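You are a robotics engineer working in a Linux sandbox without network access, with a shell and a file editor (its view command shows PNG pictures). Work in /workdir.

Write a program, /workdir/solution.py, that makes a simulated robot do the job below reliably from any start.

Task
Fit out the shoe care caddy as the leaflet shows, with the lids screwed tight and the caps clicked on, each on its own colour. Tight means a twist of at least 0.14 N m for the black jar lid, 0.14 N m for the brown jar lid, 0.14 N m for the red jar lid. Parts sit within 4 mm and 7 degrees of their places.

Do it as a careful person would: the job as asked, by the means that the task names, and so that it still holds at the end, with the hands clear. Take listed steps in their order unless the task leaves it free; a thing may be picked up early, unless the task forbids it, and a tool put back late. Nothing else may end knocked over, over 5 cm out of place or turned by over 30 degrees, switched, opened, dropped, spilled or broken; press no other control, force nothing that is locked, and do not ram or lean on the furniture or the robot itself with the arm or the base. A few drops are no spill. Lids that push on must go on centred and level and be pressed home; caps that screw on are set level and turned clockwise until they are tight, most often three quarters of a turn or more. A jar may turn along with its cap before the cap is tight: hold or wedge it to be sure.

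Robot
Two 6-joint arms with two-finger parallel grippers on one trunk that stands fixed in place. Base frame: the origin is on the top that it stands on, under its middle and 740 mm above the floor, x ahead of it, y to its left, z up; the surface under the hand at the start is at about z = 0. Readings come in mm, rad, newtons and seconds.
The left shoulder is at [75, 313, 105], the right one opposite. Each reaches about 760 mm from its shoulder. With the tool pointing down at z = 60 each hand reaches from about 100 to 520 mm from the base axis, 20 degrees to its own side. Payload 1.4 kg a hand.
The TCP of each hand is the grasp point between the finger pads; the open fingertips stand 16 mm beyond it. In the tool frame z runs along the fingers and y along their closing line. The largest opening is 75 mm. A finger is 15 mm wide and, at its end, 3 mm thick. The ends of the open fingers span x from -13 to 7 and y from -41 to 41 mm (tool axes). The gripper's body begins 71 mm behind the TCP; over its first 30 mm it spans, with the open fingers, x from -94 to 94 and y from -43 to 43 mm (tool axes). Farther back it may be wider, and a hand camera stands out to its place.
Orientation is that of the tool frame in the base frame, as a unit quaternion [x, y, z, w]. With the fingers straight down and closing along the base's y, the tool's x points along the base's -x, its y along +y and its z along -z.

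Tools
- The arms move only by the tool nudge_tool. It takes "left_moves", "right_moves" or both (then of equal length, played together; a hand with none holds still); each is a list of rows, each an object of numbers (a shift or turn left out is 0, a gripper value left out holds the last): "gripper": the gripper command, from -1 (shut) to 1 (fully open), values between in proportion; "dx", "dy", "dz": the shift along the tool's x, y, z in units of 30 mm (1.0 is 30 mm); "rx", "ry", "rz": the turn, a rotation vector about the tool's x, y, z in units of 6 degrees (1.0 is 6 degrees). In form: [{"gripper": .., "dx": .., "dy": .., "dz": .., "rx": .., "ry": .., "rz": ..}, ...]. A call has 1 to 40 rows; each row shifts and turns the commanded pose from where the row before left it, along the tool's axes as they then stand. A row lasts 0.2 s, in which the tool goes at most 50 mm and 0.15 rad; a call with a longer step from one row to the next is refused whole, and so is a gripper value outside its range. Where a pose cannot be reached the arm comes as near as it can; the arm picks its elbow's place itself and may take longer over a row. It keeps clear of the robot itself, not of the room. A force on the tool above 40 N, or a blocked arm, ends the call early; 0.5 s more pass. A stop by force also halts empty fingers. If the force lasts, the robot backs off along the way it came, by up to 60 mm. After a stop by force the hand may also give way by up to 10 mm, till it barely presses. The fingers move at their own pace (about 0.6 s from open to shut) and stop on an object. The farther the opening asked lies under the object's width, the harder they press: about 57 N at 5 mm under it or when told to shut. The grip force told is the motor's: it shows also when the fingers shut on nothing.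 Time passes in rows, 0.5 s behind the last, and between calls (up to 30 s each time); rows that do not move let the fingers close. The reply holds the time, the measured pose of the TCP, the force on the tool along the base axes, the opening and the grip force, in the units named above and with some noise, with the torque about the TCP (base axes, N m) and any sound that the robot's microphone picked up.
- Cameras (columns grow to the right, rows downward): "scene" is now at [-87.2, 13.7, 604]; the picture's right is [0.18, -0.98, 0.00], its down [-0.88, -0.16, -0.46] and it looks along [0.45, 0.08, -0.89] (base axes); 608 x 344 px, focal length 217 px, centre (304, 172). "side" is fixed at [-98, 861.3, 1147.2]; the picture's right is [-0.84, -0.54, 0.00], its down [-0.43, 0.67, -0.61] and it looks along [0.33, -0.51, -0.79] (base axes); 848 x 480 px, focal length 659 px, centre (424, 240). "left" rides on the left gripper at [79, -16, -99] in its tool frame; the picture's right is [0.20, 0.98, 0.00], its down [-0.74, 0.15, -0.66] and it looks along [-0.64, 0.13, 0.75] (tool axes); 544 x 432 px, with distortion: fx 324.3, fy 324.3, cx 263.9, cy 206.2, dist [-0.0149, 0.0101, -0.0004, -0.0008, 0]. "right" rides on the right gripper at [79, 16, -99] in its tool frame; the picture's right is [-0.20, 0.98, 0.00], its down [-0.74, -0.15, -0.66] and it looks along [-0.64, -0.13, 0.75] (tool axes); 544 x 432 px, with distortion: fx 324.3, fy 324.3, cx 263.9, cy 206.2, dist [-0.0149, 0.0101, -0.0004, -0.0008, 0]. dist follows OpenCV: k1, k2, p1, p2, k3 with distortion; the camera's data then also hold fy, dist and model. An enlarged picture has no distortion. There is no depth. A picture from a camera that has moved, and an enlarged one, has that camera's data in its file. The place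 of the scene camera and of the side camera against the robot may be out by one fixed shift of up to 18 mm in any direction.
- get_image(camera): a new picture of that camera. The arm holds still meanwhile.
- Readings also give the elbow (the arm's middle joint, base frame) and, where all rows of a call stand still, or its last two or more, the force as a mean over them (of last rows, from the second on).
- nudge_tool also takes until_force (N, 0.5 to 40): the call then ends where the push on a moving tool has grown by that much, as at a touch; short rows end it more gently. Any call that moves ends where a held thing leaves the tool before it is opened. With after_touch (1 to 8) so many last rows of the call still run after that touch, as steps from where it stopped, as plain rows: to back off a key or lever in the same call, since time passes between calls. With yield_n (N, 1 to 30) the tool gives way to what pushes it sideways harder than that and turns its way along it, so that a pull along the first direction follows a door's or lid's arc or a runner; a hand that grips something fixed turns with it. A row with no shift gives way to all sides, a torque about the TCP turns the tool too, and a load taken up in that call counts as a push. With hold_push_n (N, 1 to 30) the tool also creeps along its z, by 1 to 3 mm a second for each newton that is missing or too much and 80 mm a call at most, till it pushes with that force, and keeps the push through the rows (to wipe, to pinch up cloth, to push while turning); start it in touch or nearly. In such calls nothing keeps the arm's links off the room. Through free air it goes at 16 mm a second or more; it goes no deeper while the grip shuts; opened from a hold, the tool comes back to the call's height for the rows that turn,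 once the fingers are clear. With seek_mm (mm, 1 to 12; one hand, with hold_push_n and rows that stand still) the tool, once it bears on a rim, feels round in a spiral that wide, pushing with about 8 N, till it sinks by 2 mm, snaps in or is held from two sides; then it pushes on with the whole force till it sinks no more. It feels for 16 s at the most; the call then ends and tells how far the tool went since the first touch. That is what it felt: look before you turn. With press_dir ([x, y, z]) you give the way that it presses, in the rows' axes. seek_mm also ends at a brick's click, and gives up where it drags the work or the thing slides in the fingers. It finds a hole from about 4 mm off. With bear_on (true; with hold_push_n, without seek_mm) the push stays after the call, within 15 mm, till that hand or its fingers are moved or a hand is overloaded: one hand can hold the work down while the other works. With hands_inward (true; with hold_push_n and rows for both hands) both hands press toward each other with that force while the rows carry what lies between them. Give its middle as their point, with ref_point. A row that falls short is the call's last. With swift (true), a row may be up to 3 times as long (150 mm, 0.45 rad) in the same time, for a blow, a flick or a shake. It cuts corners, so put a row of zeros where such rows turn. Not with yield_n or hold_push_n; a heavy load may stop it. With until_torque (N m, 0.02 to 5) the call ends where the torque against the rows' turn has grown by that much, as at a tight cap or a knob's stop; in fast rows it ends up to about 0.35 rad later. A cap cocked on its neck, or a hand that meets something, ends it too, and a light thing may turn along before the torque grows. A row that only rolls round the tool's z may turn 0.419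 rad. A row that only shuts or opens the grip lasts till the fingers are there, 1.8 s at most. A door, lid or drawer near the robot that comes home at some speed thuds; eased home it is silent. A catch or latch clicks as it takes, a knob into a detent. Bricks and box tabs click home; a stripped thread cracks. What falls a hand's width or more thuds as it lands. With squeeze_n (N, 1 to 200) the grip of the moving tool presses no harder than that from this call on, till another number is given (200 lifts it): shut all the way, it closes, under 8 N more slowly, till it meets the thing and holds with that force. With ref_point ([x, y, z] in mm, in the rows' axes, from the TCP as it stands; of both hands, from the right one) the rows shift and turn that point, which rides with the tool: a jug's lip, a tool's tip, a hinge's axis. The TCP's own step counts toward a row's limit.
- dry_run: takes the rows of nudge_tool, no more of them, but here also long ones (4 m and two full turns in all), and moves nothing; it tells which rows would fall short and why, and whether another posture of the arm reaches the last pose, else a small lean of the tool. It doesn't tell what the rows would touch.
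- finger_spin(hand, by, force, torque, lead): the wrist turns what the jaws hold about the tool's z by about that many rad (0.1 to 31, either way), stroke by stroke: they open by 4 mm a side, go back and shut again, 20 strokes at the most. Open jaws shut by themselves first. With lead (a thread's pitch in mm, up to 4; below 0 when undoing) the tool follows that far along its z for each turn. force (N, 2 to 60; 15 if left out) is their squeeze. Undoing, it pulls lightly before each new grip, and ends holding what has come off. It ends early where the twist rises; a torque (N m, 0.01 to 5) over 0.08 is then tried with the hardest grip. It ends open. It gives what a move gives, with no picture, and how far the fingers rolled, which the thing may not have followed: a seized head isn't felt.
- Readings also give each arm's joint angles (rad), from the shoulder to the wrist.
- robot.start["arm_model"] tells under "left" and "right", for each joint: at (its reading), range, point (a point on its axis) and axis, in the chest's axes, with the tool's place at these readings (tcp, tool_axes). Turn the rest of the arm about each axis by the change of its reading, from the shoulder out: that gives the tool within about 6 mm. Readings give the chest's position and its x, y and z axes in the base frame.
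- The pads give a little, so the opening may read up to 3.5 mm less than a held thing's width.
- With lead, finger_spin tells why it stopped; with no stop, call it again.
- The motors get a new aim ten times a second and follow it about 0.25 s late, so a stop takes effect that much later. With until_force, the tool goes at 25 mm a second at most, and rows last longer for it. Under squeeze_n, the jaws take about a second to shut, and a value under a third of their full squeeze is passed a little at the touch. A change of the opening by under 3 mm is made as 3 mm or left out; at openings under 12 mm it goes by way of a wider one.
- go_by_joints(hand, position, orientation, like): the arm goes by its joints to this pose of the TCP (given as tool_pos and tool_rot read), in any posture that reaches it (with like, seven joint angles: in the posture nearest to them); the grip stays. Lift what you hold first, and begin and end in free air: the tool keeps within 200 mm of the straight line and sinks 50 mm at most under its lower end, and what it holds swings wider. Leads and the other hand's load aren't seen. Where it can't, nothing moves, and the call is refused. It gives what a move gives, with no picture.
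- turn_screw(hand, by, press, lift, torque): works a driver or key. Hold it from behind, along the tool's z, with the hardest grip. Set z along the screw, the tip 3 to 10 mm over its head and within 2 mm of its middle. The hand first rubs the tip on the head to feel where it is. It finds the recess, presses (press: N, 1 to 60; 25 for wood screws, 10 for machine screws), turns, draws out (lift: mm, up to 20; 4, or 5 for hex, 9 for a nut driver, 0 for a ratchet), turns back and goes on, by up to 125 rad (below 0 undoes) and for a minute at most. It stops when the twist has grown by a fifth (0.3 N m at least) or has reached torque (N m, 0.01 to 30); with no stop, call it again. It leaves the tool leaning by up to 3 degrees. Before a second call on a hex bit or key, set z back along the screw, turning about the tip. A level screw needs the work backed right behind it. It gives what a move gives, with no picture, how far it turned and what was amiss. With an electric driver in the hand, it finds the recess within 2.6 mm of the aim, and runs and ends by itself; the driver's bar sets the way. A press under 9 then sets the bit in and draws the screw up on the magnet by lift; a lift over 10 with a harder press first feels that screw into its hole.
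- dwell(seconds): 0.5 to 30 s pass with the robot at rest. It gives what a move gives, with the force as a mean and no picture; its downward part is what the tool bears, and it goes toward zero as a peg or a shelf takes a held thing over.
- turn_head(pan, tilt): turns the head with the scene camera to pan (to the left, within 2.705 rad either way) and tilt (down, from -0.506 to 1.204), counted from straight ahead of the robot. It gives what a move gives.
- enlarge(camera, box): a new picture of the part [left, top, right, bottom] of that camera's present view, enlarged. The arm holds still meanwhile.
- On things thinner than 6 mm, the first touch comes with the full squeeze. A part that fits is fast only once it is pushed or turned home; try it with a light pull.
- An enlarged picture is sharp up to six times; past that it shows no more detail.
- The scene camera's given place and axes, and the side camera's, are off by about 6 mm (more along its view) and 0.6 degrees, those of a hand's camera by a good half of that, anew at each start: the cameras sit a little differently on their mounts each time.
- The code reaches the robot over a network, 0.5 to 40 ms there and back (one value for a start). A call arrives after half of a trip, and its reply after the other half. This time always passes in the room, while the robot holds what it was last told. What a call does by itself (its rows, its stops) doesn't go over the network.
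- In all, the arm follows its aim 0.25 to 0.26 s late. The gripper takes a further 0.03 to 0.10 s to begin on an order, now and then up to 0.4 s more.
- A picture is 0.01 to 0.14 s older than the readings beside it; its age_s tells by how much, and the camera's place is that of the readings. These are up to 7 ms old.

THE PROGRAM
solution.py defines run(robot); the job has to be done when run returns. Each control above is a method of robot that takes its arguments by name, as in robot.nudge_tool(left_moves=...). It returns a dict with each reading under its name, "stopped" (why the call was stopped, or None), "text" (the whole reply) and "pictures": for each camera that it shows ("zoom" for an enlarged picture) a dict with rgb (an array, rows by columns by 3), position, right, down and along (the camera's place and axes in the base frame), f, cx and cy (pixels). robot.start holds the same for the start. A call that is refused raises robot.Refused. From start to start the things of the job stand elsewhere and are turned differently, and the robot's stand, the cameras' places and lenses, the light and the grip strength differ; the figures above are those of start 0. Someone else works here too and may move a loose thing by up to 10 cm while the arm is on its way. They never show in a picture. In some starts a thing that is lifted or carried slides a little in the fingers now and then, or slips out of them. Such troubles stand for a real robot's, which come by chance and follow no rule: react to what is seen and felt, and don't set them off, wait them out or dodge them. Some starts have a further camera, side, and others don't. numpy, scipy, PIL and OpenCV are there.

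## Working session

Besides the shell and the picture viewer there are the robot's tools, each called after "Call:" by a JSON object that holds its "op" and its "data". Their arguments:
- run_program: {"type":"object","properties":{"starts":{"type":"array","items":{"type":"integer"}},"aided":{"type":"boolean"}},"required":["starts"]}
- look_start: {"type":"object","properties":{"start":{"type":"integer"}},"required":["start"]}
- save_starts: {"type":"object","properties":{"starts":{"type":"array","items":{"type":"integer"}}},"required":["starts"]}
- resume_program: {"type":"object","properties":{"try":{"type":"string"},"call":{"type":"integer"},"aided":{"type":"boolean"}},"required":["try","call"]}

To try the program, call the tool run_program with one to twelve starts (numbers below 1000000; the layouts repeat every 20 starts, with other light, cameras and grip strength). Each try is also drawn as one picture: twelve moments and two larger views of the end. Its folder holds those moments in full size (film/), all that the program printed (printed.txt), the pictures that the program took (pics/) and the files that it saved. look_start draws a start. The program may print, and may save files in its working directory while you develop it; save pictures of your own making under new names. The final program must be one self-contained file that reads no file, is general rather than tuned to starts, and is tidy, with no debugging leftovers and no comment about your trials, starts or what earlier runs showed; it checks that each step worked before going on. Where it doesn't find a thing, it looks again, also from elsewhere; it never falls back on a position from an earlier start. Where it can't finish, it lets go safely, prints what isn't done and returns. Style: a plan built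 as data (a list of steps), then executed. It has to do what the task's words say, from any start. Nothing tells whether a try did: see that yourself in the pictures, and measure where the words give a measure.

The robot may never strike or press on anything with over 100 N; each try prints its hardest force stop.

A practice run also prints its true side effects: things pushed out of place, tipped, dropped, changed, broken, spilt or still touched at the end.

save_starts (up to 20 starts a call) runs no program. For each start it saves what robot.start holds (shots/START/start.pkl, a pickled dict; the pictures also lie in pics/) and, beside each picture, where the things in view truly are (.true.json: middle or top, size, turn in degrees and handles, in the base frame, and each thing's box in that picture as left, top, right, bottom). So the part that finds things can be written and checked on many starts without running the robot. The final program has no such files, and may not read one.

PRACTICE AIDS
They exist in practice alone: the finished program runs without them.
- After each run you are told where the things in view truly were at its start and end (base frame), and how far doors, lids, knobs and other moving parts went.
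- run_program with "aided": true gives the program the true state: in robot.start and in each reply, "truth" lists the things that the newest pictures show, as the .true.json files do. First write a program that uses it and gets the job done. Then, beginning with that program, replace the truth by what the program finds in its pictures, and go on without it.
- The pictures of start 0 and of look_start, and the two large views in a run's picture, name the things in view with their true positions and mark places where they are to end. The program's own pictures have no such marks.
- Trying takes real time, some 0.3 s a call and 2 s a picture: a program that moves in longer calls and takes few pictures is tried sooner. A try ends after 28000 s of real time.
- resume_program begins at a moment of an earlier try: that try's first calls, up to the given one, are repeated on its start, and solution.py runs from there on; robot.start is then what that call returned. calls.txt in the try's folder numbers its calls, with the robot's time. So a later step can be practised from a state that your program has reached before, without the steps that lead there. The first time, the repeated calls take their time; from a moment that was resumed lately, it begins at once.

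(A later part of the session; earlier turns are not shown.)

```bash
cd /workdir/dev && cat vision.py belief.py
```

```text
from solid import *
from copy import copy
from dataclasses import dataclass, replace

# ------------------------------------------------------------------ vision


class View:
    """A picture without distortion, with the pose of its camera."""

    def __init__(self, picture, frame=None):
        rgb = np.ascontiguousarray(picture["rgb"])
        self.f, self.centre = picture["f"], np.array([picture["cx"], picture["cy"]]) - 0.5
        if picture.get("dist") is not None:
            lens, plain = (np.array([[self.f, 0, self.centre[0]], [0, fy, self.centre[1]], [0, 0, 1]])
                           for fy in (picture.get("fy") or self.f, self.f))
            maps = cv2.initUndistortRectifyMap(lens, np.array(picture["dist"], float), None, plain,
                                               rgb.shape[1::-1], cv2.CV_32FC1)
            rgb = cv2.remap(rgb, *maps, cv2.INTER_CUBIC, borderMode=cv2.BORDER_REPLICATE)
        self.rgb, self.size = rgb, np.array(rgb.shape[1::-1])
        self.soft = cv2.GaussianBlur(rgb.astype(np.float32), (0, 0), 0.7)
        self.told = pose(picture["position"], Rotation.from_matrix(
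            np.array([picture["right"], picture["down"], picture["along"]]).T).as_matrix())
        self.frame = self.told if frame is None else frame

    def shrunk(self, factor):
        """The same view with fewer pixels."""
        view = copy(self)
        view.soft = cv2.resize(cv2.GaussianBlur(self.soft, (0, 0), 0.45 * factor), None, fx=1 / factor, fy=1 / factor)
        view.f, view.centre = self.f / factor, (self.centre + 0.5) / factor - 0.5
        view.size = np.array(view.soft.shape[1::-1])
        return view

    def project(self, points):
        local = apply(inv(self.frame), points)
        return self.centre + self.f * local[..., :2] / np.maximum(local[..., 2:], 1.0)

    def rays(self, pixels):
        flat = (np.asarray(pixels, float) - self.centre) / self.f
        return unit(np.concatenate([flat, np.ones_like(flat[..., :1])], -1)) @ self.frame[:3, :3].T

    def on_level(self, pixels, z):
        rays = self.rays(pixels)
        return self.frame[:3, 3] + rays * (z - self.frame[2, 3]) / rays[..., 2:]

    def inside(self, pixels, margin=3):
        return ((pixels >= margin) & (pixels <= self.size - 1 - margin)).all(-1)

    def sample(self, pixels, image=None):
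        flat = np.asarray(pixels, np.float32).reshape(-1, 2)
        padded = np.zeros(((len(flat) // 1024 + 1) * 1024, 2), np.float32)
        padded[:len(flat)] = flat
        out = cv2.remap(self.soft if image is None else image, padded.reshape(-1, 1024, 2), None,
                        cv2.INTER_LINEAR, borderMode=cv2.BORDER_REPLICATE)
        return out.reshape(len(padded), -1)[:len(flat)].reshape(np.shape(pixels)[:-1] + (3,))


def expected_edges(view, shape, frame, others):
    """The edges of a body that the view should show: points and tangents in the
    body's frame, the change of tone across them, and a mark: 1 where that may run
    either way, as in a shadow, and 2 where it may also be missing."""
    eye = view.frame[:3, 3]
    points, tangents = shape.edges(apply(inv(frame), eye))
    world = apply(frame, points)
    pixels = view.project(world)
    along = view.project(world + tangents @ frame[:3, :3].T) - pixels
    reach = np.linalg.norm(world - eye, axis=1)
    sine = np.linalg.norm(along, axis=1) * reach / view.f
    keep = view.inside(pixels) & (sine > 0.2)
    if not keep.any():
        return points[keep], tangents[keep], points[keep], np.zeros(0, int)
    points, tangents, pixels, reach, sine = points[keep], tangents[keep], pixels[keep], reach[keep], sine[keep]
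    normal = unit(along[keep]) @ [[0, 1], [-1, 0]]
    count = len(points)
    bodies, rays = [(shape, frame), *others], view.rays(np.vstack([pixels - 0.3 * normal, pixels + 0.3 * normal]))
    depth, colour, owner = trace(bodies, eye, rays)
    shaded = np.array([body.glossy for body, _ in bodies] + [False])[owner] & (eye[2] + depth * rays[:, 2] < 42)
    depth, colour, owner = depth.reshape(2, count), colour.reshape(2, count, 3), owner.reshape(2, count)
    grazing = (tangents[:, 2] == 1) & (len(shape.tubes) > 0)
    slop = 2.0 + np.sqrt(reach / view.f) * np.where(grazing, 4.0 / sine, 1.6)
    keep = ((owner == 0) & (np.abs(depth - reach) < slop + 3)).any(0) & (depth > reach - slop).all(0)
    unknown = np.isnan(colour[..., 0]) & (owner > 0)
    colour[unknown] = 128.0
    change = tone(colour[1]) - tone(colour[0])
    optional = (owner == 0).all(0) & shape.glossy | unknown.any(0)
    either = np.maximum(2 * optional, (shaded.reshape(2, count) & (owner > 0)).any(0))
    keep &= np.linalg.norm(change, axis=1) > 0.11
    return points[keep], tangents[keep], change[keep], either[keep]


def outline(view, shape, frame, others, riders=()):
    """As expected_edges, with those of the riders: shapes and their poses in the body.
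    Only their lower edges count, since tall things may lean."""
    carried = [(rider, frame @ local) for rider, local in riders]
    found = [expected_edges(view, shape, frame, carried + others)]
    for k, (rider, local) in enumerate(riders):
        points, tangents, change, either = expected_edges(
            view, *carried[k], [(shape, frame), *carried[:k], *carried[k + 1:], *others])
        low = apply(local, points)[:, 2] < 60
        found.append((apply(local, points[low]), tangents[low] @ local[:3, :3].T, change[low], either[low]))
    return tuple(map(np.concatenate, zip(*found)))


def tone(colours):
    """Colours on a scale in which a change of hue counts more than one of light."""
    logs = np.log(colours + 25.0)
    return (logs - 0.5 * logs.mean(-1, keepdims=True)).astype(np.float32)


def agreement(change, expected, either):
    """Near 1 where a change of tone runs as expected, 0 where it doesn't."""
    along = np.einsum("...i,...i->...", change, unit(expected).astype(np.float32))
    along = np.maximum(along, -along * (either > 0))
    return along ** 3 / (np.einsum("...i,...i->...", change, change) + 1e-8) ** 1.5


def edge_strength(view, pixels, normal, expected, either, reach):
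    """How much each edge looks as expected at offsets from -reach to reach across it,
    in grey levels and as a quality from 0 to 1."""
    offsets = np.arange(-reach - 1, reach + 1.01, 0.5)
    line = pixels[:, None] + offsets[:, None] * normal[:, None]
    side = normal[:, None] @ [[0, 1.2], [-1.2, 0]]
    profile = (view.sample(line) + view.sample(line + side) + view.sample(line - side)) / 3
    tones = tone(profile)
    change = tones[:, 4:] - tones[:, :-4]
    gate = agreement(change, expected[:, None], either[:, None]) * view.inside(line[:, 2:-2], 1)
    quality = np.tanh(gate * np.linalg.norm(change, axis=-1) / faintest(expected)[:, None])
    return offsets[2:-2], np.linalg.norm(profile[:, 4:] - profile[:, :-4], axis=-1) * gate, quality


def faintest(expected):
    """The change of tone at which an edge begins to count fully."""
    return 0.025 + 0.22 * np.linalg.norm(expected, axis=-1)


def nudged(frame, twist):
    """The frame shifted and turned by a twist given in its own axes."""
    return frame @ pose(twist[:3], expm(twist[3:]))


def twist_of(frame, other):
    step = inv(frame) @ other
    return np.r_[step[:3, 3], logm(step)]


def adjoint(frame):
    """Turns a twist in a frame's own axes into the same motion in its parent's axes."""
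    out = np.kron(np.eye(2), frame[:3, :3])
    out[:3, 3:] = np.cross(frame[:3, 3], frame[:3, :3].T).T
    return out


def edge_geometry(view, frame, points, tangents):
    """Pixels and normals of edge points, and how they move with the body's twist."""
    relative = inv(view.frame) @ frame
    local = apply(relative, points)
    depth = np.maximum(local[:, 2:], 1.0)
    pixels = view.centre + view.f * local[:, :2] / depth
    ahead = tangents @ relative[:3, :3].T
    normal = unit(ahead[:, :2] - local[:, :2] / depth * ahead[:, 2:]) @ [[0, 1], [-1, 0]]
    push = view.f / depth * np.c_[normal, -(normal * local[:, :2] / depth).sum(1)] @ relative[:3, :3]
    return pixels, normal, np.c_[push, np.cross(points, push)]


def find_edges(view, frame, edges, reach):
    """Offset (px) from each expected edge to the best match near it, with its quality."""
    points, tangents, expected, either = edges
    pixels, normal, jacobian = edge_geometry(view, frame, points, tangents)
    offsets, match, quality = edge_strength(view, pixels, normal, expected, either, reach)
    peak = np.zeros(match.shape, bool)
    peak[:, 1:-1] = (match[:, 1:-1] >= match[:, :-2]) & (match[:, 1:-1] > match[:, 2:])
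    quality = quality * peak
    best = np.clip((quality * np.exp(-0.7 * (offsets / reach) ** 2)).argmax(1), 1, len(offsets) - 2)
    row = np.arange(len(points))
    a, b, c = match[row, best - 1], match[row, best], match[row, best + 1]
    found = offsets[best] + 0.25 * np.clip((a - c) / np.minimum(a - 2 * b + c, -1e-6), -1, 1)
    return found, np.where(quality[row, best] > 0.25, quality[row, best], 0.0), jacobian


@dataclass
class Fit:
    """A body's pose as fitted in one view."""
    frame: np.ndarray
    information: np.ndarray
    share: float = 0.0  # of the expected edges that were found
    count: int = 0  # of the expected edges
    hits: int = 0  # of those found
    merit: float = 0.0  # the share, less a toll for lying far from the prior
    trust: float = 0.0
    good: bool = False


def align(view, edges_at, frame, prior, spread, reaches):
    """Fit a body's pose to its edges, which edges_at gives for a pose.
    spread is the covariance of its twist from the prior."""
    stiffness = np.linalg.inv(spread)
    information, share, edges, moved = np.zeros((6, 6)), 0.0, None, FAR
    for reach in reaches:
        if moved > 1.5:
            edges, moved = edges_at(frame), 0.0
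        if len(edges[0]) < 8:
            return Fit(frame, np.zeros((6, 6)))
        found, quality, jacobian = find_edges(view, frame, edges, reach)
        offset, step = twist_of(frame, prior), np.zeros(6)
        for scale in (0.6 * reach, 0.4 * reach, 0.25 * reach, 0.25 * reach):
            weight = quality / (1 + ((found - jacobian @ step) / scale) ** 2) ** 2
            weight /= (0.4 + 0.15 * reach) ** 2
            information = jacobian.T @ (weight[:, None] * jacobian)
            step = np.linalg.solve(information + stiffness, jacobian.T @ (weight * found) + stiffness @ offset)
        frame = nudged(frame, step)
        moved += np.abs(jacobian @ step).mean()
        hit = (quality > 0) & (np.abs(found - jacobian @ step) < 1.2)
        share = float(hit.sum() / np.where(hit | (edges[3] < 2), 1, 0.4).sum())
    offset = twist_of(frame, prior)
    return Fit(frame, information, share, len(hit), hit.sum(), share - 0.007 * max(offset @ stiffness @ offset - 8, 0))


def slide(view, frame, edges, spread, count):
    """The best few poses from a coarse scan that shifts and bends the body's image."""
    points, tangents, expected, either = (e[::max(1, len(edges[0]) // 200)] for e in edges)
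    pixels = view.project(apply(frame, points))
    flow = np.stack([view.project(apply(nudged(frame, 1e-3 * e), points)) - pixels for e in np.eye(6)], -1) * 1e3
    motion = flow.mean(0)
    cover = motion @ spread @ motion.T + np.eye(2)
    gain = spread @ motion.T @ np.linalg.inv(cover)
    root = np.linalg.cholesky(spread - gain @ motion @ spread + 1e-12 * np.eye(6))
    _, sizes, ways = np.linalg.svd((flow - motion).reshape(-1, 6) @ root / np.sqrt(len(points)), full_matrices=False)
    turns = min(3, int(sizes[0] / 2.5))
    radius = min(3.0 * np.sqrt(np.linalg.eigvalsh(cover)[-1]), 100.0)
    pitch = max(1.5, radius / 18)
    line = np.arange(-int(radius / pitch) - 1, int(radius / pitch) + 2) * pitch
    shifts = np.stack(np.meshgrid(line, line), -1)
    cost = 0.004 * np.einsum("abi,ij,abj->ab", shifts, np.linalg.inv(cover), shifts)
    image = tone(cv2.GaussianBlur(view.soft, (0, 0), 0.45 * pitch))
    found = []
    for sigmas in np.linspace(-2.2, 2.2, 2 * turns + 1) * (turns > 0):
        bent = nudged(frame, sigmas * root @ ways[0])
        pixels, normal, _ = edge_geometry(view, bent, points, tangents)
        spots = (pixels + shifts[:, :, None]).astype(np.float32)
        half = (0.8 * pitch * normal).astype(np.float32)
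        change = view.sample(spots + half, image) - view.sample(spots - half, image)
        match = agreement(change, expected, either) * np.sqrt(np.einsum("abki,abki->abk", change, change))
        score = np.tanh(match / faintest(expected)).mean(-1) - cost - 0.004 * sigmas ** 2
        found += [(score[a, b], bent, shifts[a, b])
                  for a, b in np.argwhere(score >= cv2.dilate(score, np.ones((3, 3))))]
    found.sort(key=lambda entry: -entry[0])
    return [nudged(bent, gain @ shift) for _, bent, shift in found[:count]]


def shake(view, frame, edges, spread, reach):
    """The pose nearby that puts most expected edges on real ones, by random search."""
    points, tangents, expected, either = (e[::max(1, len(edges[0]) // 400)] for e in edges)
    pixels, normal, jacobian = edge_geometry(view, frame, points, tangents)
    offsets, _, match = edge_strength(view, pixels, normal, expected, either, reach)
    match = match.astype(np.float32)
    stiffness = np.linalg.inv(spread)
    cover = np.linalg.inv(stiffness + jacobian.T @ jacobian / len(points) / (0.25 * reach) ** 2)
    mean, random = np.zeros(6), np.random.default_rng(0)
    for blur in (3.0, 2.5, 2.0, 1.5, 1.0, 1.0):
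        table = np.pad(cv2.GaussianBlur(match, (15, 1), blur), ((0, 0), (1, 1)))
        twists = mean + random.standard_normal((400, 6)) @ np.linalg.cholesky(cover).T
        column = np.clip(np.rint((twists @ jacobian.T - offsets[0]) * 2) + 1, 0, len(offsets) + 1)
        score = table[np.arange(len(points)), column.astype(int)].mean(1)
        score -= 0.002 * np.einsum("ki,ij,kj->k", twists, stiffness, twists)
        best = twists[np.argsort(-score)[:30]]
        mean, cover = best.mean(0), 0.75 * np.cov(best.T) + 0.2 * cover
    return nudged(frame, mean)


def search(view, edges_at, frame, spread):
    """Like align, for a body that may be far from where it is expected."""
    edges, best = edges_at(frame), Fit(frame, np.zeros((6, 6)))
    for start in slide(view, frame, edges, spread, 3) if len(edges[0]) >= 8 else []:
        fit = align(view, edges_at, shake(view, start, edges, spread, 12), frame, spread, (5, 4, 3, 2, 2))
        best = max(best, fit, key=lambda entry: entry.merit)
        if best.merit > 0.8:
            break
    return best


def likeness(colours, colour):
    """Near 1 where a colour could be the given one in more or less light, or more vivid."""
    expected = np.log(np.asarray(colour, np.float32) + 25.0)
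    ratio, tint = np.log(colours + 25.0) - expected, expected - expected.mean(-1, keepdims=True)
    shade = ratio.mean(-1, keepdims=True)
    vivid = np.clip((ratio * tint).sum(-1, keepdims=True) / ((tint * tint).sum(-1, keepdims=True) + 1e-6), 0, 0.3)
    return np.exp(-0.5 * (shade[..., 0] / 0.42) ** 2 - 0.5 * ((ratio - shade - vivid * tint) ** 2).sum(-1) / 0.17 ** 2)


def balance(view, bodies):
    """Take the camera's exposure and colour cast out of the view."""
    pixels = np.random.default_rng(0).uniform(0, 1, (500, 2)) * view.size
    expected = trace(bodies, view.frame[:3, 3], view.rays(pixels))[1]
    seen, gain = view.sample(pixels), np.ones(3)
    for _ in range(2):
        good = likeness(seen * gain, expected) > 0.15
        if good.sum() > 40:
            gain = np.clip(np.median((expected[good] + 5) / (seen[good] + 5), axis=0), 0.65, 1.7)
    view.soft = view.soft * gain.astype(np.float32)


def surface(view, shape, frame, others, count):
    """Points that the body covers in the view and points just beside it, each
    with the body's colour there and a mark (1 on it, -1 beside it)."""
    eye = view.frame[:3, 3]
    corners = view.project(apply(frame, np.vstack(shape.corners)))
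    hull = cv2.contourArea(cv2.convexHull(corners.astype(np.float32)))
    pitch = np.sqrt(min(hull, 4 * view.size.prod()) / count) + 0.1
    low = np.maximum(corners.min(0), -view.size) - 2 * pitch
    high = np.minimum(corners.max(0), 2 * view.size) + 2 * pitch
    grid = np.stack(np.meshgrid(np.arange(low[0], high[0], pitch), np.arange(low[1], high[1], pitch)), -1)
    rays = view.rays(grid.reshape(-1, 2))
    depth, colour, owner = trace([(shape, frame), *others], eye, rays, flat=True)
    on = (owner == 0).reshape(grid.shape[:2])
    if not on.any():
        return np.zeros((0, 3)), np.zeros((0, 3)), np.zeros(0)
    away, nearest = distance_transform_edt(~on, return_indices=True)
    source = np.ravel_multi_index(nearest, on.shape).ravel()
    keep = (away.ravel() < 1.5) & (depth > depth[source] - 12) & np.isfinite(colour[source, 0])
    points = apply(inv(frame), eye + rays * depth[source, None])
    return points[keep], colour[source][keep], np.where(on.ravel(), 1, -1)[keep]


def silhouette(view, shape, frame):
    mask = np.zeros(view.size[::-1], np.uint8)
    for corners in shape.corners:
        if apply(inv(view.frame) @ frame, corners)[:, 2].min() > 5:
            cv2.fillConvexPoly(mask, cv2.convexHull(np.rint(view.project(apply(frame, corners))).astype(np.int32)), 1)
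    return mask > 0


def scan(view, shape, frames, rivals, radius, pitch, count):
    """Slide a body over the table from each of the given poses, as far as radius, and
    give the poses in which its colours fit best.  Rivals are bodies already known."""
    line = np.arange(-int(radius / pitch), int(radius / pitch) + 1) * pitch
    shifts = np.stack(np.meshgrid(line, line, [0.0]), -1).reshape(-1, 3)
    palette = shape.palette
    maps = np.array([likeness(view.soft, colour) for colour in palette], np.float32)
    for rival, frame in rivals:
        alike = ~(likeness(rival.colours.reshape(-1, 1, 3), palette) < 0.4).all(0)
        if alike.any():
            maps[alike] *= np.where(silhouette(view, rival, frame), 0.3, 1).astype(np.float32)
    maps = np.pad([maps, np.maximum(maps - likeness(view.soft, TABLE_COLOUR), 0)], ((0, 0), (0, 0), (1, 1), (1, 1)),
                  constant_values=0.25)
    moves = (shifts @ view.frame[:3, :3]).astype(np.float32)
    found = []
    for frame in frames:
        points, colours, marks = surface(view, shape, frame, [], max(130, shape.radius ** 2 / 50))
        if (marks > 0).sum() < 8 or (marks < 0).sum() < 4:
            continue
        which = np.abs(colours[:, None] - palette).sum(-1).argmin(1)
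        local = apply(inv(view.frame) @ frame, points).astype(np.float32)

        def fit(rows, picks):
            moved = local[picks] + moves[rows, None]
            pixels = view.centre + 1.5 + view.f * moved[..., :2] / np.maximum(moved[..., 2:], 1.0)
            u, v = np.clip(pixels, 0, view.size + 1).astype(int).transpose(2, 0, 1)
            return maps[(marks[picks] < 0) * 1, which[picks], v, u].mean(1)

        on, beside = np.nonzero(marks > 0)[0], np.nonzero(marks < 0)[0]
        score = fit(slice(None), on[::len(on) // 8])
        rows = np.nonzero(score > max(0.15, 0.4 * score.max()))[0]
        score = np.zeros(len(shifts), np.float32)
        groups = [on[which[on] == colour] for colour in np.unique(which[on])]
        score[rows] = np.exp(sum(len(group) / len(on) * np.log(fit(rows, group) + 0.02) for group in groups))
        score[rows] *= 1 - 0.9 * fit(rows, beside)
        peaks = (score >= cv2.dilate(score.reshape(len(line), -1), np.ones((5, 5))).ravel()) & (score > 0.08)
        found += [(float(score[k]), shifted(frame, shifts[k])) for k in np.nonzero(peaks)[0]]
    return [frame for _, frame in sorted(found, key=lambda entry: -entry[0])[:count]]


def colour_fit(view, shape, frame, others):
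    """How well a body's colours are found on it and not beside it (0 to 1)."""
    points, colours, marks = surface(view, shape, frame, others, 300)
    pixels = view.project(apply(frame, points))
    seen, inside = view.sample(pixels), view.inside(pixels)
    fit = likeness(seen, colours)
    on, beside = fit[inside & (marks > 0)], np.maximum(fit - likeness(seen, TABLE_COLOUR), 0)[inside & (marks < 0)]
    if len(on) < 4 or len(beside) < 4:
        return 0.0
    return float(np.sqrt(on).mean() * (1 - 0.7 * beside.mean()))
from models import *
from scipy.linalg import block_diag

# ------------------------------------------------------------------ belief
# The arms' readings, the cameras' places and the things' poses are all a little
# wrong.  One extended Kalman filter corrects them together from the pictures.


def spread_of(shift, turn):
    """Covariance of a twist from its standard deviations in mm and degrees."""
    return np.diag(np.square(np.r_[np.broadcast_to(shift, 3), deg(np.broadcast_to(turn, 3))]))


class Belief:
    def __init__(self):
        self.cover, self.members = np.zeros((0, 0)), []

    def enrol(self, member, cover):
        member.slot = slice(len(self.cover), len(self.cover) + len(cover))
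        self.cover = block_diag(self.cover, cover)
        self.members.append(member)

    def redefine(self, slot, jacobian, noise):
        """The error in slot becomes a linear function of all errors, plus noise."""
        rows = jacobian @ self.cover
        self.cover[slot, :], self.cover[:, slot] = rows, rows.T
        self.cover[slot, slot] = rows @ jacobian.T + noise

    def relative(self, viewer, thing):
        """The thing's pose seen from the viewer, with the Jacobian and covariance of its twist."""
        (eye, eye_jacobian), (frame, jacobian) = viewer.where(), thing.where()
        jacobian = jacobian - adjoint(inv(frame) @ eye) @ eye_jacobian
        return inv(eye) @ frame, jacobian, jacobian @ self.cover @ jacobian.T + spread_of(0.02, 0.005)

    def absorb(self, camera, thing, fitted, information, trust=1.0, with_prior=True):
        """Take in a measured pose; with_prior if it was fitted with the present belief as its prior."""
        expected, _, spread = self.relative(camera, thing)
        pull = with_prior * trust * np.linalg.solve(spread, twist_of(expected, fitted))
        weight, total = trust * information, np.zeros(len(self.cover))
        for _ in range(3):
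            expected, jacobian, spread = self.relative(camera, thing)
            gain = self.cover @ jacobian.T @ np.linalg.inv(np.eye(6) + weight @ spread)
            step = gain @ (weight @ (twist_of(expected, fitted) + jacobian @ total) + pull) - total
            for member in self.members:
                member.correct(step[member.slot])
            total += step
        self.cover -= gain @ weight @ jacobian @ self.cover
        self.cover = (self.cover + self.cover.T) / 2


class Node:
    """An uncertain pose, in the room or riding on a parent."""

    def __init__(self, belief, local, spread, parent=None):
        self.belief, self.local, self.parent = belief, local, parent
        belief.enrol(self, spread)

    @property
    def frame(self):
        return self.local if self.parent is None else self.parent.frame @ self.local

    def where(self):
        """The pose in the room, and how its twist depends on all errors."""
        jacobian = np.zeros((6, len(self.belief.cover)))
        jacobian[:, self.slot] = np.eye(6)
        if self.parent is None:
            return self.local, jacobian
        base, base_jacobian = self.parent.where()
        return base @ self.local, jacobian + adjoint(inv(self.local)) @ base_jacobian

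    def correct(self, step):
        self.local = nudged(self.local, step)

    def loosen(self, spread):
        self.belief.cover[self.slot, self.slot] += spread

    def put(self, local, spread, parent=None):
        """Forget the pose and begin anew."""
        self.local, self.parent = local, parent
        self.belief.redefine(self.slot, np.zeros((6, len(self.belief.cover))), spread)

    def ride(self, parent, spread):
        """Keep the present pose, but go with another parent (None: the room) from now on."""
        local, jacobian = self.where() if parent is None else self.belief.relative(parent, self)[:2]
        self.belief.redefine(self.slot, jacobian, spread)
        self.local, self.parent = local, parent


class Thing(Node):
    finest = 1.3  # px a mm; beyond that the rounding of its edges shows

    def __init__(self, belief, name, shape):
        super().__init__(belief, np.eye(4), np.zeros((6, 6)))
        self.name, self.shape, self.known, self.done = name, shape, False, False

    @property
    def placed(self):
        """Whether its pose is known, and that of what it rides on."""
        return self.known and (not isinstance(self.parent, Thing) or self.parent.placed)


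class Arm:
    """An arm's readings, and a model of how far they are from the truth: the pose of its foot,
    an offset of each joint, the sag of three joints, and a rest that changes as it moves."""

    REST = spread_of(0.7, 0.16)
    finest = 5.0
    MOUNT = {"left": (-0.59897, -0.48817, 1.30398), "right": (-0.51452, -0.63244, 1.6899)}

    def __init__(self, belief, hand):
        self.belief, self.hand = belief, hand
        self.q, self.reading, self.opening, self.load = None, None, 75.0, None
        self.aimed = None  # what it would read in free air under its present command
        self.errors = np.r_[deg([0, 0.3, 0, 0, 0, 0, 0.3, 0.3, 0.4]), np.zeros(6)]
        belief.enrol(self, block_diag(np.diag(deg([1, 1, 1, 3, 2.5, 4, 0.6, 0.6, 0.6]) ** 2), self.REST))
        self.foot = Node(belief, pose(FOOT[hand], rot("y", deg(-0.87))), spread_of([12, 5, 4], [0.4, 0.4, 0.1]))
        mount = pose([79.1, -16.4 * SIDE[hand], -98.9], expm(self.MOUNT[hand]))
        self.camera = Node(belief, mount, spread_of([2.5, 2.5, 4.5], 0.3), self)

    def read(self, reply):
        hand, before = self.hand, self.q
        self.reading = pose(reply[hand + "_tool_pos"], Rotation.from_quat(reply[hand + "_tool_rot"]).as_matrix())
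        self.opening, self.force = reply[hand + "_grip_width"], np.array(reply[hand + "_force"])
        self.moment, self.squeezing = np.array(reply[hand + "_moment"]), reply[hand + "_finger_force"] > 5
        self.q = inverse(hand, self.reading)
        if self.q is None:
            self.q = joints_of(hand, reply[hand + "_joint angles"])
        moved = 0.0 if before is None else np.linalg.norm(self.q - before)
        if moved > 0.003:
            keep, rest = 0.985 * np.exp(-moved / 1.2), slice(self.slot.start + 9, self.slot.stop)
            jacobian = keep * np.eye(len(self.belief.cover))[rest]
            self.belief.redefine(rest, jacobian, (1 - keep ** 2) * self.REST)
            self.errors[9:] *= keep

    def bends(self, q):
        """How the true joint angles depend on the offsets and sags."""
        upper, fore, hand = np.sin(q[1]), np.sin(q[1] + q[2] - FORE_BEND), np.sin(q[1] + q[2] + q[3])
        levers = [upper + 0.7 * fore + 0.2 * hand, fore + 0.3 * hand, hand]
        return np.c_[np.eye(6), np.eye(6)[:, 1:4] * levers]

    def chain(self, q):
        """As chain, for the arm as it truly stands at these readings."""
        tool, points, spins = chain(self.hand, q + self.bends(q) @ self.errors[:9])
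        stand = self.foot.local @ pose(-FOOT[self.hand])
        return nudged(stand @ tool, self.errors[9:]), apply(stand, points), spins @ stand[:3, :3].T

    def tool_at(self, q):
        return self.chain(q)[0]

    def joints_for(self, tool):
        """The readings at which the tool truly has this pose, or None."""
        actual = inverse(self.hand, shifted(inv(self.foot.local) @ nudged(tool, -self.errors[9:]), FOOT[self.hand]))
        if actual is None:
            return None
        return actual - self.bends(actual - self.errors[:6]) @ self.errors[:9]

    @property
    def frame(self):
        return self.tool_at(self.q)

    def where(self):
        frame, points, spins = self.chain(self.q)
        by_joint = np.vstack([(np.cross(spins, frame[:3, 3] - points) @ frame[:3, :3]).T, (spins @ frame[:3, :3]).T])
        jacobian = np.zeros((6, len(self.belief.cover)))
        jacobian[:, self.slot] = np.c_[by_joint @ self.bends(self.q), np.eye(6)]
        jacobian[:, self.foot.slot] = adjoint(inv(frame) @ self.foot.local)
        return frame, jacobian

    def correct(self, step):
        self.errors += step

    @property
    def shape(self):
        return gripper_shape(round(self.opening * 2) / 2)

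    def links(self):
        """Rough bodies for the upper arm, the forearm and the wrist."""
        _, points, spins = self.chain(self.q)
        ways = unit(np.diff(points[1:5], axis=0))
        return [(shape, pose(point, np.array([np.cross(spins[1], way), spins[1], way]).T))
                for shape, point, way in zip(LINKS, points[1:], ways)]
```

```bash
cd /workdir/dev && cat kin.py solid.py devlog.py build.py freeze head.txt stub.txt
```

```text
import cv2
import numpy as np
from scipy.spatial.transform import Rotation

# ---------------------------------------------------------------- geometry

def rot(axis, angle):
    c, s = np.cos(angle), np.sin(angle)
    if axis == "x":
        return np.array([[1, 0, 0], [0, c, -s], [0, s, c]])
    if axis == "y":
        return np.array([[c, 0, s], [0, 1, 0], [-s, 0, c]])
    return np.array([[c, -s, 0], [s, c, 0], [0, 0, 1]])


def expm(vector):
    return cv2.Rodrigues(np.array(vector, float))[0]


def logm(matrix):
    return Rotation.from_matrix(matrix[:3, :3]).as_rotvec()


def pose(position=(0, 0, 0), rotation=None):
    out = np.eye(4)
    out[:3, 3] = position
    if rotation is not None:
        out[:3, :3] = rotation
    return out


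def inv(frame):
    return pose(-frame[:3, :3].T @ frame[:3, 3], frame[:3, :3].T)


def apply(frame, points):
    return np.asarray(points, float) @ frame[:3, :3].T + frame[:3, 3]


def shifted(frame, shift):
    return pose(frame[:3, 3] + shift, frame[:3, :3])


def unit(vector):
    vector = np.asarray(vector, float)
    return vector / (np.linalg.norm(vector, axis=-1, keepdims=True) + 1e-12)


def wrap(angle):
    return (angle + np.pi) % (2 * np.pi) - np.pi


def blend(a, b, share):
    return pose(a[:3, 3] + share * (b[:3, 3] - a[:3, 3]),
                a[:3, :3] @ expm(share * logm(a[:3, :3].T @ b[:3, :3])))


def gap(a, b):
    """Distance (mm) and angle (rad) between two poses."""
    return np.linalg.norm(a[:3, 3] - b[:3, 3]), np.linalg.norm(logm(a[:3, :3].T @ b[:3, :3]))


DOWN = np.diag([-1.0, 1.0, -1.0])
UP = np.array([0.0, 0.0, 1.0])
deg = np.radians


def headings(angles):
    return [rot("z", deg(angle)) for angle in angles]


def tool_axes(heading, tilt=0.0, lean=0.0):
    """Fingers down; the camera looks toward heading and the fingers tilt that way."""
    return rot("z", heading) @ rot("x", lean) @ rot("y", -tilt) @ DOWN


# -------------------------------------------------------------- kinematics
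# Joints: swing, shoulder, elbow, wrist pitch, wrist lean, roll, all with the
# same sense on both arms.

SIDE = {"left": 1.0, "right": -1.0}
FOOT = {hand: np.array([60.0, 300.0 * side, 105.0]) for hand, side in SIDE.items()}
UPPER, FORE, FORE_BEND, WRIST = 264.0, np.hypot(245.0, 60.0), np.arctan2(60.0, 245.0), 74.0
TOOL = np.array([44.0, 0.0, 166.3])
LOW = np.array([-2.4, -1.5, 0.33, -1.5, -1.45, -2.03])
HIGH = np.array([2.4, 2.0, 3.0, 1.52, 1.45, 2.03])
STIFFNESS = np.array([200.0, 260.0, 280.0, 11.5, 9.5, 8.0])  # N m a radian


def joints_of(hand, reading):
    q, s = reading, SIDE[hand]
    return np.array([-s * q[0], q[1], q[3], q[4], s * (q[5] - np.pi / 2), s * q[6]])


def chain(hand, q):
    """Tool pose, with a point on each joint's axis and those axes."""
    swing = rot("z", q[0])
    shoulder = FOOT[hand] + 20.0 * swing[:, 0]
    elbow = shoulder + UPPER * swing @ rot("y", q[1])[:, 2]
    knuckle = elbow + FORE * swing @ rot("y", q[1] + q[2] - FORE_BEND)[:, 2]
    pitched = swing @ rot("y", q[1] + q[2] + q[3] - np.pi)
    wrist = knuckle - WRIST * pitched[:, 2]
    leaned = pitched @ rot("x", q[4])
    axes = leaned @ rot("z", q[5]) @ DOWN
    points = np.array([FOOT[hand], shoulder, elbow, knuckle, wrist, wrist])
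    spins = np.array([UP, swing[:, 1], swing[:, 1], swing[:, 1], pitched[:, 0], leaned[:, 2]])
    return pose(wrist + axes @ TOOL, axes), points, spins


def forward(hand, q):
    return chain(hand, q)[0]


def inverse(hand, tool):
    """Joint angles for a tool pose, or None when it is too far away."""
    wrist = tool[:3, 3] - tool[:3, :3] @ TOOL - FOOT[hand]
    swing = np.arctan2(wrist[1], wrist[0])
    m = rot("z", -swing) @ tool[:3, :3] @ DOWN
    pitch = np.arctan2(m[0, 2], m[2, 2])
    lean = -np.arcsin(np.clip(m[1, 2], -1, 1))
    roll = np.arctan2(m[1, 0], m[1, 1])
    r = np.hypot(wrist[0], wrist[1]) - 20.0 + WRIST * np.sin(pitch)
    z = wrist[2] + WRIST * np.cos(pitch)
    cosine = (r * r + z * z - UPPER ** 2 - FORE ** 2) / (2 * UPPER * FORE)
    if abs(cosine) > 1:
        return None
    bend = np.arccos(cosine)
    shoulder = np.arctan2(r, z) - np.arctan2(FORE * np.sin(bend), UPPER + FORE * cosine)
    elbow = bend + FORE_BEND
    return np.array([swing, shoulder, elbow, pitch + np.pi - shoulder - elbow, lean, roll])


def strained(hand, q, point, force):
    """The command at which the soft joints rest at q while this force (N) bears on a point of the tool."""
    _, points, spins = chain(hand, q)
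    return q - np.sum(spins * np.cross(point - points, force), 1) / 1000 / STIFFNESS


def slack(q):
    """How far the joints are from their limits (below 0: out of reach)."""
    return -1.0 if q is None else float(min((q - LOW).min(), (HIGH - q).min()))
from kin import *
import cv2
from scipy.ndimage import distance_transform_edt
from scipy.spatial import ConvexHull

# ------------------------------------------------------------------ solids

FAR = 1e6


class Shape:
    """A rigid shape made of convex blocks and of tubes along its z axis.

    A block is (corners, colour); a tube is (x, y, inner radius, outer radius,
    z0, z1, colour).  A colour is RGB, or a pair of them for tops and sides; NaN if unknown.
    Vague blocks take up room, but have no edges to look for.  On a glossy shape
    any face may be the brightest.
    """

    def __init__(self, blocks=(), tubes=(), step=4.0, vague=(), glossy=False):
        sharp, blocks, self.glossy = len(blocks), [*blocks, *vague], glossy
        self.tubes = np.array([t[:6] for t in tubes], float).reshape(-1, 6)
        self.colours = np.array([self._pair(p[-1]) for p in [*blocks, *tubes]])
        self.palette = np.unique([c for c in self.colours.reshape(-1, 3) if np.isfinite(c).all()], axis=0)
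        faces, points, tangents, self.corners = [], [np.zeros((0, 3))], [np.zeros((0, 3))], []
        for corners, _ in blocks:
            corners = np.array(corners, float)
            hull = ConvexHull(corners)
            faces.append(np.unique(hull.equations.round(4) + 0.0, axis=0))
            self.corners.append(corners)
            on = (np.abs(corners @ faces[-1][:, :3].T + faces[-1][:, 3]) < 0.05) & (len(faces) <= sharp)
            for i, j in zip(*np.nonzero(np.triu(on.astype(int) @ on.T >= 2, 1))):
                count = int(np.linalg.norm(corners[j] - corners[i]) / step + 0.6)
                share = (np.arange(count)[:, None] + 0.5) / max(count, 1)
                points.append(corners[i] + share * (corners[j] - corners[i]))
                tangents.append(np.tile(unit(corners[j] - corners[i]), (count, 1)))
        self.planes = np.tile([0, 0, 1.0, -FAR], (len(faces), max(map(len, faces), default=0), 1))
        for k, face in enumerate(faces):
            self.planes[k, :len(face)] = face
        for x, y, inner, outer, z0, z1 in self.tubes:
            self.corners.append(np.array([(x + outer * np.cos(a), y + outer * np.sin(a), z)
                                          for a in np.arange(12) * np.pi / 6 for z in (z0, z1)]))
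            for radius in {inner, outer} - {0.0}:
                a = np.linspace(0, 2 * np.pi, max(20, int(2 * np.pi * radius / step)), endpoint=False)
                for z in (z0, z1):
                    points.append(np.c_[x + radius * np.cos(a), y + radius * np.sin(a), z + 0 * a])
                    tangents.append(np.c_[-np.sin(a), np.cos(a), 0 * a])
        self.points, self.tangents, self.step = np.vstack(points), np.vstack(tangents), step
        every = np.vstack(self.corners)
        self.low, self.high = every.min(0), every.max(0)
        self.middle = (self.low + self.high) / 2
        self.radius = np.linalg.norm(self.high - self.low) / 2

    @staticmethod
    def _pair(colour):
        colour = np.array(colour, float)
        return colour if colour.ndim == 2 else np.array([colour, 0.8 * colour])

    def edges(self, eye):
        """Points and tangents of the creases, and of the outline seen from eye."""
        points, tangents = [self.points], [self.tangents]
        for x, y, _, outer, z0, z1 in self.tubes:
            away = np.hypot(eye[0] - x, eye[1] - y)
            count = int((z1 - z0) / self.step + 0.5)
            if away > outer and count:
                z = z0 + (np.arange(count) + 0.5) / count * (z1 - z0)
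                for sign in (-1, 1):
                    a = np.arctan2(eye[1] - y, eye[0] - x) + sign * np.arccos(outer / away)
                    points.append(np.c_[x + outer * np.cos(a) + 0 * z, y + outer * np.sin(a) + 0 * z, z])
                    tangents.append(np.tile(UP, (count, 1)))
        return np.vstack(points), np.vstack(tangents)

    def cast(self, eye, rays):
        """For each ray: the distance to the first hit, the normal there and the piece hit."""
        depths, normals = [], []
        with np.errstate(divide="ignore", invalid="ignore"):
            if len(self.planes):
                rate = np.einsum("ki,mpi->kmp", rays, self.planes[..., :3])
                t = -(self.planes[..., :3] @ eye + self.planes[..., 3]) / (rate + 1e-12)
                entries = np.where(rate < -1e-12, t, -FAR)
                first = entries.max(2)
                hit = (first < np.where(rate >= -1e-12, t, FAR).min(2)) & (first > 0)
                depths.append(np.where(hit, first, FAR))
                normals.append(self.planes[np.arange(len(self.planes)), entries.argmax(2), :3])
            if len(self.tubes):
                x, y, inner, outer, z0, z1 = self.tubes.T
                ox, oy = eye[0] - x, eye[1] - y
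                dx, dy, dz = rays.T[:, :, None]
                a, b = dx * dx + dy * dy, dx * ox + dy * oy
                best = np.full(b.shape, FAR)
                normal = np.zeros(b.shape + (3,))
                for radius, sign in ((outer, -1), (inner, 1)):
                    t = (-b + sign * np.sqrt(b * b - a * (ox * ox + oy * oy - radius ** 2))) / a
                    z = eye[2] + t * dz
                    hit = (t > 0) & (t < best) & (z >= z0) & (z <= z1) & (radius > 0)
                    best[hit] = t[hit]
                    normal[hit] = -sign * unit(np.stack([ox + t * dx, oy + t * dy, 0 * t], -1)[hit])
                t = (np.where(dz < 0, z1, z0) - eye[2]) / dz
                off = np.hypot(ox + t * dx, oy + t * dy)
                hit = (t > 0) & (t < best) & (off >= inner) & (off <= outer)
                best[hit] = t[hit]
                normal[hit] = (-np.sign(dz) + 0 * t)[hit][:, None] * UP
                depths.append(best)
                normals.append(normal)
        depths, normals = np.hstack(depths), np.hstack(normals)
        piece, row = depths.argmin(1), np.arange(len(rays))
        return depths[row, piece], normals[row, piece], piece

    def distance(self, points):
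        """A lower bound of the distance from each point to the shape (below 0: inside)."""
        best = np.full(len(points), FAR)
        if len(self.planes):
            out = np.einsum("ki,mpi->kmp", points, self.planes[..., :3]) + self.planes[..., 3]
            best = out.max(2).min(1)
        if len(self.tubes):
            x, y, inner, outer, z0, z1 = self.tubes.T
            off = np.hypot(points[:, :1] - x, points[:, 1:2] - y)
            across = np.maximum(off - outer, np.where(inner > 0, inner - off, -FAR))
            along = np.maximum(z0 - points[:, 2:], points[:, 2:] - z1)
            out = np.where((across > 0) & (along > 0), np.hypot(across, along), np.maximum(across, along))
            best = np.minimum(best, out.min(1))
        return best


def joined(bodies):
    """One shape, without edges, of several upright bodies."""
    blocks, tubes = [], []
    for shape, frame in bodies:
        count, (x, y, z) = len(shape.planes), frame[:3, 3]
        blocks += [(apply(frame, corners), colour) for corners, colour in zip(shape.corners[:count], shape.colours)]
        tubes += [(*tube, colour) for tube, colour in zip(shape.tubes + [x, y, 0, 0, z, z], shape.colours[count:])]
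    return Shape(tubes=tubes, vague=blocks, step=FAR)


def box(x0, x1, y0, y1, z0, z1):
    return np.array([(x, y, z) for x in (x0, x1) for y in (y0, y1) for z in (z0, z1)], float)


def plate(outline, thickness):
    """Corners of an upright plate with this convex outline in x and z."""
    return [(x, y, z) for x, z in outline for y in (-thickness / 2, thickness / 2)]


TABLE_COLOUR = np.array([180.0, 138.0, 90.0])


def trace(bodies, eye, rays, flat=False):
    """Distance, expected colour and body number (-1: the table) along each ray.
    With flat, each face has either the colour of a top or that of a side."""
    depth = np.where(rays[:, 2] < -0.02, eye[2] / np.maximum(-rays[:, 2], 0.02), FAR / 2)
    colour = np.tile(TABLE_COLOUR, (len(rays), 1))
    owner = np.full(len(rays), -1)
    for number, (shape, frame) in enumerate(bodies):
        to = apply(frame, shape.middle) - eye
        near = np.nonzero(to @ to - np.maximum(rays @ to, 0) ** 2 < shape.radius ** 2)[0]
        if not len(near):
            continue
        t, normal, piece = shape.cast(apply(inv(frame), eye), rays[near] @ frame[:3, :3])
        first = t < depth[near]
        rows, lit = near[first], np.clip(normal[first] @ frame[2, :3], 0, 1)[:, None]
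        depth[rows], owner[rows], lit = t[first], number, lit.round() if flat else lit
        colour[rows] = lit * shape.colours[piece[first], 0] + (1 - lit) * shape.colours[piece[first], 1]
    return depth, colour, owner
import os, pickle, time, cv2, numpy as np
from vision import *
np.set_printoptions(precision=2,suppress=True,linewidth=200)
class D: f=None; views=0; calls=0; clock=0; t0=time.time(); on=True; truth=None
def log(*a):
    if not D.on: return
    if D.f is None: D.f=open('log.txt','a')
    print(*a,file=D.f,flush=True)
def log_call(rig,control,args,r):
    D.clock=r['clock']
    if not D.on: return
    hs=[h for h in SIDE if h+'_moves' in args or args.get('hand')==h]
    opt={k:v for k,v in args.items() if not k.endswith('_moves')}
    for a in rig.arms:
        if a.hand in hs:
            rows=args.get(a.hand+'_moves',[]); g=[x['gripper'] for x in rows if 'gripper' in x]
            extra=[l for l in r['text'].split('\n') if l.strip() and not any(l.startswith(p) for p in('clock','left_','right_','chest','head','left joints','right joints','truth'))]
            log(f"#{D.calls} t={r['clock']:.1f} {a.hand[0]} {control[:5]} n={len(rows)} {opt or ''} {'g=%.1f'%(37.5*(1+g[0])) if g else ''} tool={a.frame[:3,3]} F={a.force} M={a.moment} w={a.opening} ff={r[a.hand+'_finger_force']}",r['stopped'] or '',' | '.join(extra)[:400])
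def log_view(rig,view,picture):
    D.views+=1; view.number=D.views
    if not D.on: return
    os.makedirs('v',exist_ok=True)
    p={k:v for k,v in picture.items() if k!='rgb'}; p['png']=cv2.imencode('.png',picture['rgb'])[1]
    p['frame']=view.frame; p['things']={n:t.frame for n,t in rig.things.items() if t.known}
    p['arms']={a.hand:(a.frame,a.opening,a.reading) for a in rig.arms}
    p['truth']=D.truth
    pickle.dump(p,open(f'v/{D.views}.pkl','wb'))
    log(f"view {D.views} #{D.calls} cam={view.frame[:3,3]} f={view.f:.0f} cpu={time.process_time():.0f} wall={time.time()-D.t0:.0f}")
def log_fit(rig,view,thing,fit,blur,spread):
    if not D.on: return
    t=twist_of(thing.frame,fit.frame); name=getattr(thing,'name',None) or thing.hand
    log(f"   fit v{view.number} {name}: share {fit.share:.2f} n {fit.count} blur {blur:.1f} d {t[:3]} {np.degrees(t[3:])} chi {np.sqrt(t@np.linalg.solve(spread,t)):.1f}")
    with open(f'v/{view.number}.fits','ab') as f: pickle.dump((name,inv(view.frame)@fit.frame,fit.share,fit.count,inv(view.frame)@thing.frame),f)
class Counted:
    """Counts the calls, as calls.txt does."""
    def __init__(s,robot): s._r=robot; s.start=robot.start; s.Refused=getattr(robot,'Refused',Exception)
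    def __getattr__(s,n):
        f=getattr(s._r,n)
        def g(**k):
            D.calls+=1
            r=f(**k)
            if r.get('truth'): D.truth=r['truth']
            return r
        return g
def checkpoint(job,tag):
    if not D.on: return
    os.makedirs('ck',exist_ok=True)
    robot=job.robot; job.robot=None
    pickle.dump((job,D.calls,D.views),open(f'ck/{D.calls}.pkl','wb')); job.robot=robot
    log(f'=== checkpoint {D.calls} {tag}')
def restore(robot,run,call):
    import glob
    job,D.calls,D.views=pickle.load(open(f'/workdir/runs/{run}/ck/{call}.pkl','rb'))
    job.robot=Counted(robot)
    return job
def refresh(job):
    import survey,belief,parts
    S={n:s for n,s,*_ in survey.FURNISHINGS}
    for n,t in job.things.items():
        if n in S: t.shape=S[n]
    for st in parts.PLAN:
        new=parts.Part(belief.Belief(),st); t=job.things[st.name]
        for k,v in new.__dict__.items():
            if k in('shape','step','kind','seat','skin') or k not in t.__dict__: setattr(t,k,v)
    for t in job.things.values(): t.__dict__.setdefault('done',False)
    new=type(job)(job.robot)
    for k,v in new.__dict__.items():
        if k not in job.__dict__: setattr(job,k,v)
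    for a,b in zip(job.arms,new.arms):
        if 'foot' not in a.__dict__: a.foot=belief.Node(job.belief,pose(FOOT[a.hand]),belief.spread_of(3,0.1))
        for k,v in b.__dict__.items():
            if k not in a.__dict__: setattr(a,k,v)
    return job
def log_truth(*names):
    if not D.truth: return
    T=D.truth['things'] if isinstance(D.truth,dict) else D.truth
    log('   truth',[{k:v for k,v in t.items() if k not in('box','size')} for t in T if any(n in t['name'] for n in names)])
def log_spring(arm,poses):
    if D.on and poses and np.linalg.norm(arm.force)+10*np.linalg.norm(arm.moment)>4:
        with open('spring.pkl','ab') as f: pickle.dump((arm.hand,inverse(arm.hand,poses[-1]),arm.q,arm.force,arm.moment),f)
def truth_of(key):
    if not D.truth: return ''
    T=D.truth['things'] if isinstance(D.truth,dict) else D.truth
    return ' '.join(f"{t['centre']} y{t['yaw']:.0f} t{t['tilt']}" for t in T if key in t['name'] and 'daub' not in t['name'])
"""build.py [out] [--dev]: the single file"""
import re,sys,ast
MODS='kin solid vision models belief parts planning rig survey handling job'.split()
dev='--dev' in sys.argv
out=[a for a in sys.argv[1:] if not a.startswith('--')]
body=[]
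for m in MODS:
    lines=[l for l in open(f'/workdir/dev/{m}.py').read().split('\n') if not re.match(r'(from \S+ import|import) ',l) and (dev or not l.rstrip().endswith('# dev'))]
    body.append('\n'.join(lines).strip('\n'))
head=open('/workdir/dev/head.txt').read()
if dev: head="import os; os.environ['OMP_NUM_THREADS']='1'; import sys; sys.path.insert(0,'/workdir/dev')\n"+head+"\n"+open('/workdir/dev/devlog.py').read().replace('from vision import *\n','')
src=head.rstrip('\n')+'\n\n\n'+'\n\n\n'.join(body)+'\n'
ast.parse(src)
open(out[0] if out else '/workdir/solution.py','w').write(src)
print(len(src.split('\n')),'lines; longest',max(map(len,src.split('\n'))))
#!/bin/bash
rm -rf /workdir/frozen; mkdir /workdir/frozen; cd /workdir/dev
cp kin.py solid.py vision.py models.py belief.py parts.py planning.py rig.py survey.py handling.py job.py devlog.py /workdir/frozen/
sed 's#/workdir/dev#/workdir/frozen#' stub.txt > /workdir/solution.py
"""Fits out the shoe care caddy.

Every thing has a solid model whose edges are fitted to the pictures.  One filter
corrects the things' poses, the cameras' places and the arms' readings together.
PLAN lists the leaflet's steps; Job works through them and checks each one.
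"""
import re
from copy import copy
from dataclasses import dataclass, replace
from functools import lru_cache
from itertools import product

import cv2
import numpy as np
from scipy.linalg import block_diag
from scipy.ndimage import distance_transform_edt
from scipy.spatial import ConvexHull
from scipy.spatial.transform import Rotation
import os; os.environ['OMP_NUM_THREADS']='1'
import sys; sys.path.insert(0,'/workdir/dev')
from job import *
```

```bash
cd /workdir/runs && ls -d 03[6-9]* | tr '\n' ' '; for d in 038_* 039_*; do n=$(grep -n "slipped out" $d/log.txt | head -1 | cut -d: -f1); [ -n "$n" ] && { echo "== $d"; head -$n $d/log.txt | grep -E "^#|TROUBLE|^leg" | tail -6 | cut -c1-260; }; done
```

```text
036_start0 036_start13 036_start14 036_start15 036_start17 036_start18 036_start4 036_start9 037_start1 037_start13 037_start15 037_start16 037_start17 037_start18 037_start19 037_start3 037_start4 037_start9 038_start1 038_start13 038_start15 038_start16 038_start17 038_start18 038_start19 038_start3 038_start4 038_start9 039_start1 039_start10 039_start15 039_start16 039_start17 039_start4 039_start5 039_start7 039_start8 039_start9 == 038_start19
#176 t=363.3 r nudge n=1   tool=[ 357.34 -272.09   88.25] F=[ 1.8 -0.3  0.3] M=[ 0.   -0.01  0.  ] w=62.3 ff=0.0  
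#177 t=365.4 r nudge n=8   tool=[ 366.62 -272.88   42.77] F=[1.4 0.3 0.4] M=[0.03 0.   0.01] w=62.3 ff=0.0  
#179 t=367.0 r nudge n=1 {'squeeze_n': 200.0} g=0.0 tool=[ 365.7  -274.53   42.25] F=[0.9 1.2 1.3] M=[ 0.   -0.02  0.01] w=48.8 ff=58.7  
#180 t=368.4 r nudge n=4   tool=[ 365.24 -275.05   53.82] F=[ 0.9 -0.4 -1. ] M=[-0.02  0.04  0.03] w=48.8 ff=59.2  
#182 t=370.7 r nudge n=26   tool=[ 386.68 -167.89  112.6 ] F=[-2.5 -1.1 -0.6] M=[ 0.04 -0.02  0.02] w=0.0 ff=45.1 stopped in row 7 (right hand): the held thing left the tool; the commanded pose is now the measured one stopped in row 7 (right hand): the held th
TROUBLE red jar the red jar slipped out of the fingers
== 038_start4
#154 t=315.6 r nudge n=9   tool=[ 337.05 -276.22   43.62] F=[-0.5  0.3  0.6] M=[-0.02 -0.04 -0.02] w=61.9 ff=0.1  
#156 t=316.5 r nudge n=1   tool=[ 336.06 -276.53   42.35] F=[-0.3  0.6 -0.2] M=[0.02 0.   0.02] w=61.9 ff=0.0  
#157 t=317.9 r nudge n=1 {'squeeze_n': 200.0} g=0.0 tool=[ 336.04 -277.02   42.45] F=[-0.1  0.4 -1. ] M=[-0.03  0.    0.02] w=49.0 ff=49.6  
#158 t=319.2 r nudge n=4   tool=[ 335.85 -277.17   55.85] F=[-0.8  0.  -1.6] M=[ 0.01  0.   -0.04] w=49.0 ff=50.1  
#160 t=321.9 r nudge n=28   tool=[ 371.84 -174.79  136.8 ] F=[-2.3 -0.5 -1.4] M=[ 0.02 -0.04  0.  ] w=0.0 ff=38.5 stopped in row 8 (right hand): the held thing left the tool; the commanded pose is now the measured one stopped in row 8 (right hand): the held th
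TROUBLE red jar the red jar slipped out of the fingers
== 039_start10
#85 t=202.7 l nudge n=28  g=18.0 tool=[386.35 417.11 162.39] F=[1.8 0.1 0.9] M=[-0.05  0.   -0.02] w=18.2 ff=0.0  
#87 t=205.0 l nudge n=8   tool=[385.4  434.   118.68] F=[-0.7 -0.4  1. ] M=[ 0.   -0.01  0.02] w=18.2 ff=0.0  
#89 t=206.2 l nudge n=1 {'squeeze_n': 200} g=0.0 tool=[385.45 434.19 118.89] F=[-1.9 -1.5  0.2] M=[ 0.03 -0.01 -0.05] w=5.3 ff=55.3  
#90 t=207.9 l nudge n=6   tool=[386.07 434.43 137.77] F=[ 0.2 -0.2 -0.4] M=[ 0.   -0.01  0.03] w=5.3 ff=55.5  
#92 t=210.3 l nudge n=17   tool=[387.41 322.43 198.96] F=[ 1.6 -0.4  0. ] M=[-0.01  0.02 -0.02] w=0.0 ff=40.3 stopped in row 8 (left hand): the held thing left the tool; the commanded pose is now the measured one stopped in row 8 (left hand): the held thing le
TROUBLE handle panel the handle panel slipped out of the fingers
== 039_start15
#688 t=1197.9 l nudge n=8   tool=[229.66 452.54 112.01] F=[-0.7 -0.5  0.2] M=[ 0.01 -0.01  0.03] w=37.0 ff=0.0  
#690 t=1198.8 l nudge n=1   tool=[229.9  452.33 111.06] F=[0.4 1.3 1. ] M=[-0.01  0.02 -0.04] w=37.0 ff=0.2  
#691 t=1199.8 l nudge n=1 {'squeeze_n': 200} g=0.0 tool=[230.35 452.38 111.  ] F=[-0.8 -0.5  0.3] M=[-0.02 -0.02  0.03] w=24.1 ff=53.2  
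#692 t=1201.9 l nudge n=8   tool=[230.23 452.71 144.69] F=[-1.6 -0.6 -1.2] M=[ 0.02 -0.03  0.03] w=24.1 ff=53.0  
#694 t=1205.6 l nudge n=25   tool=[283.14 179.31 234.62] F=[ 0.4  0.9 -0.8] M=[0.   0.01 0.02] w=0.0 ff=40.2 stopped in row 14 (left hand): the held thing left the tool; the commanded pose is now the measured one heard: thud | stopped in row 14 (left hand): th
TROUBLE red dauber the red dauber slipped out of the fingers
```

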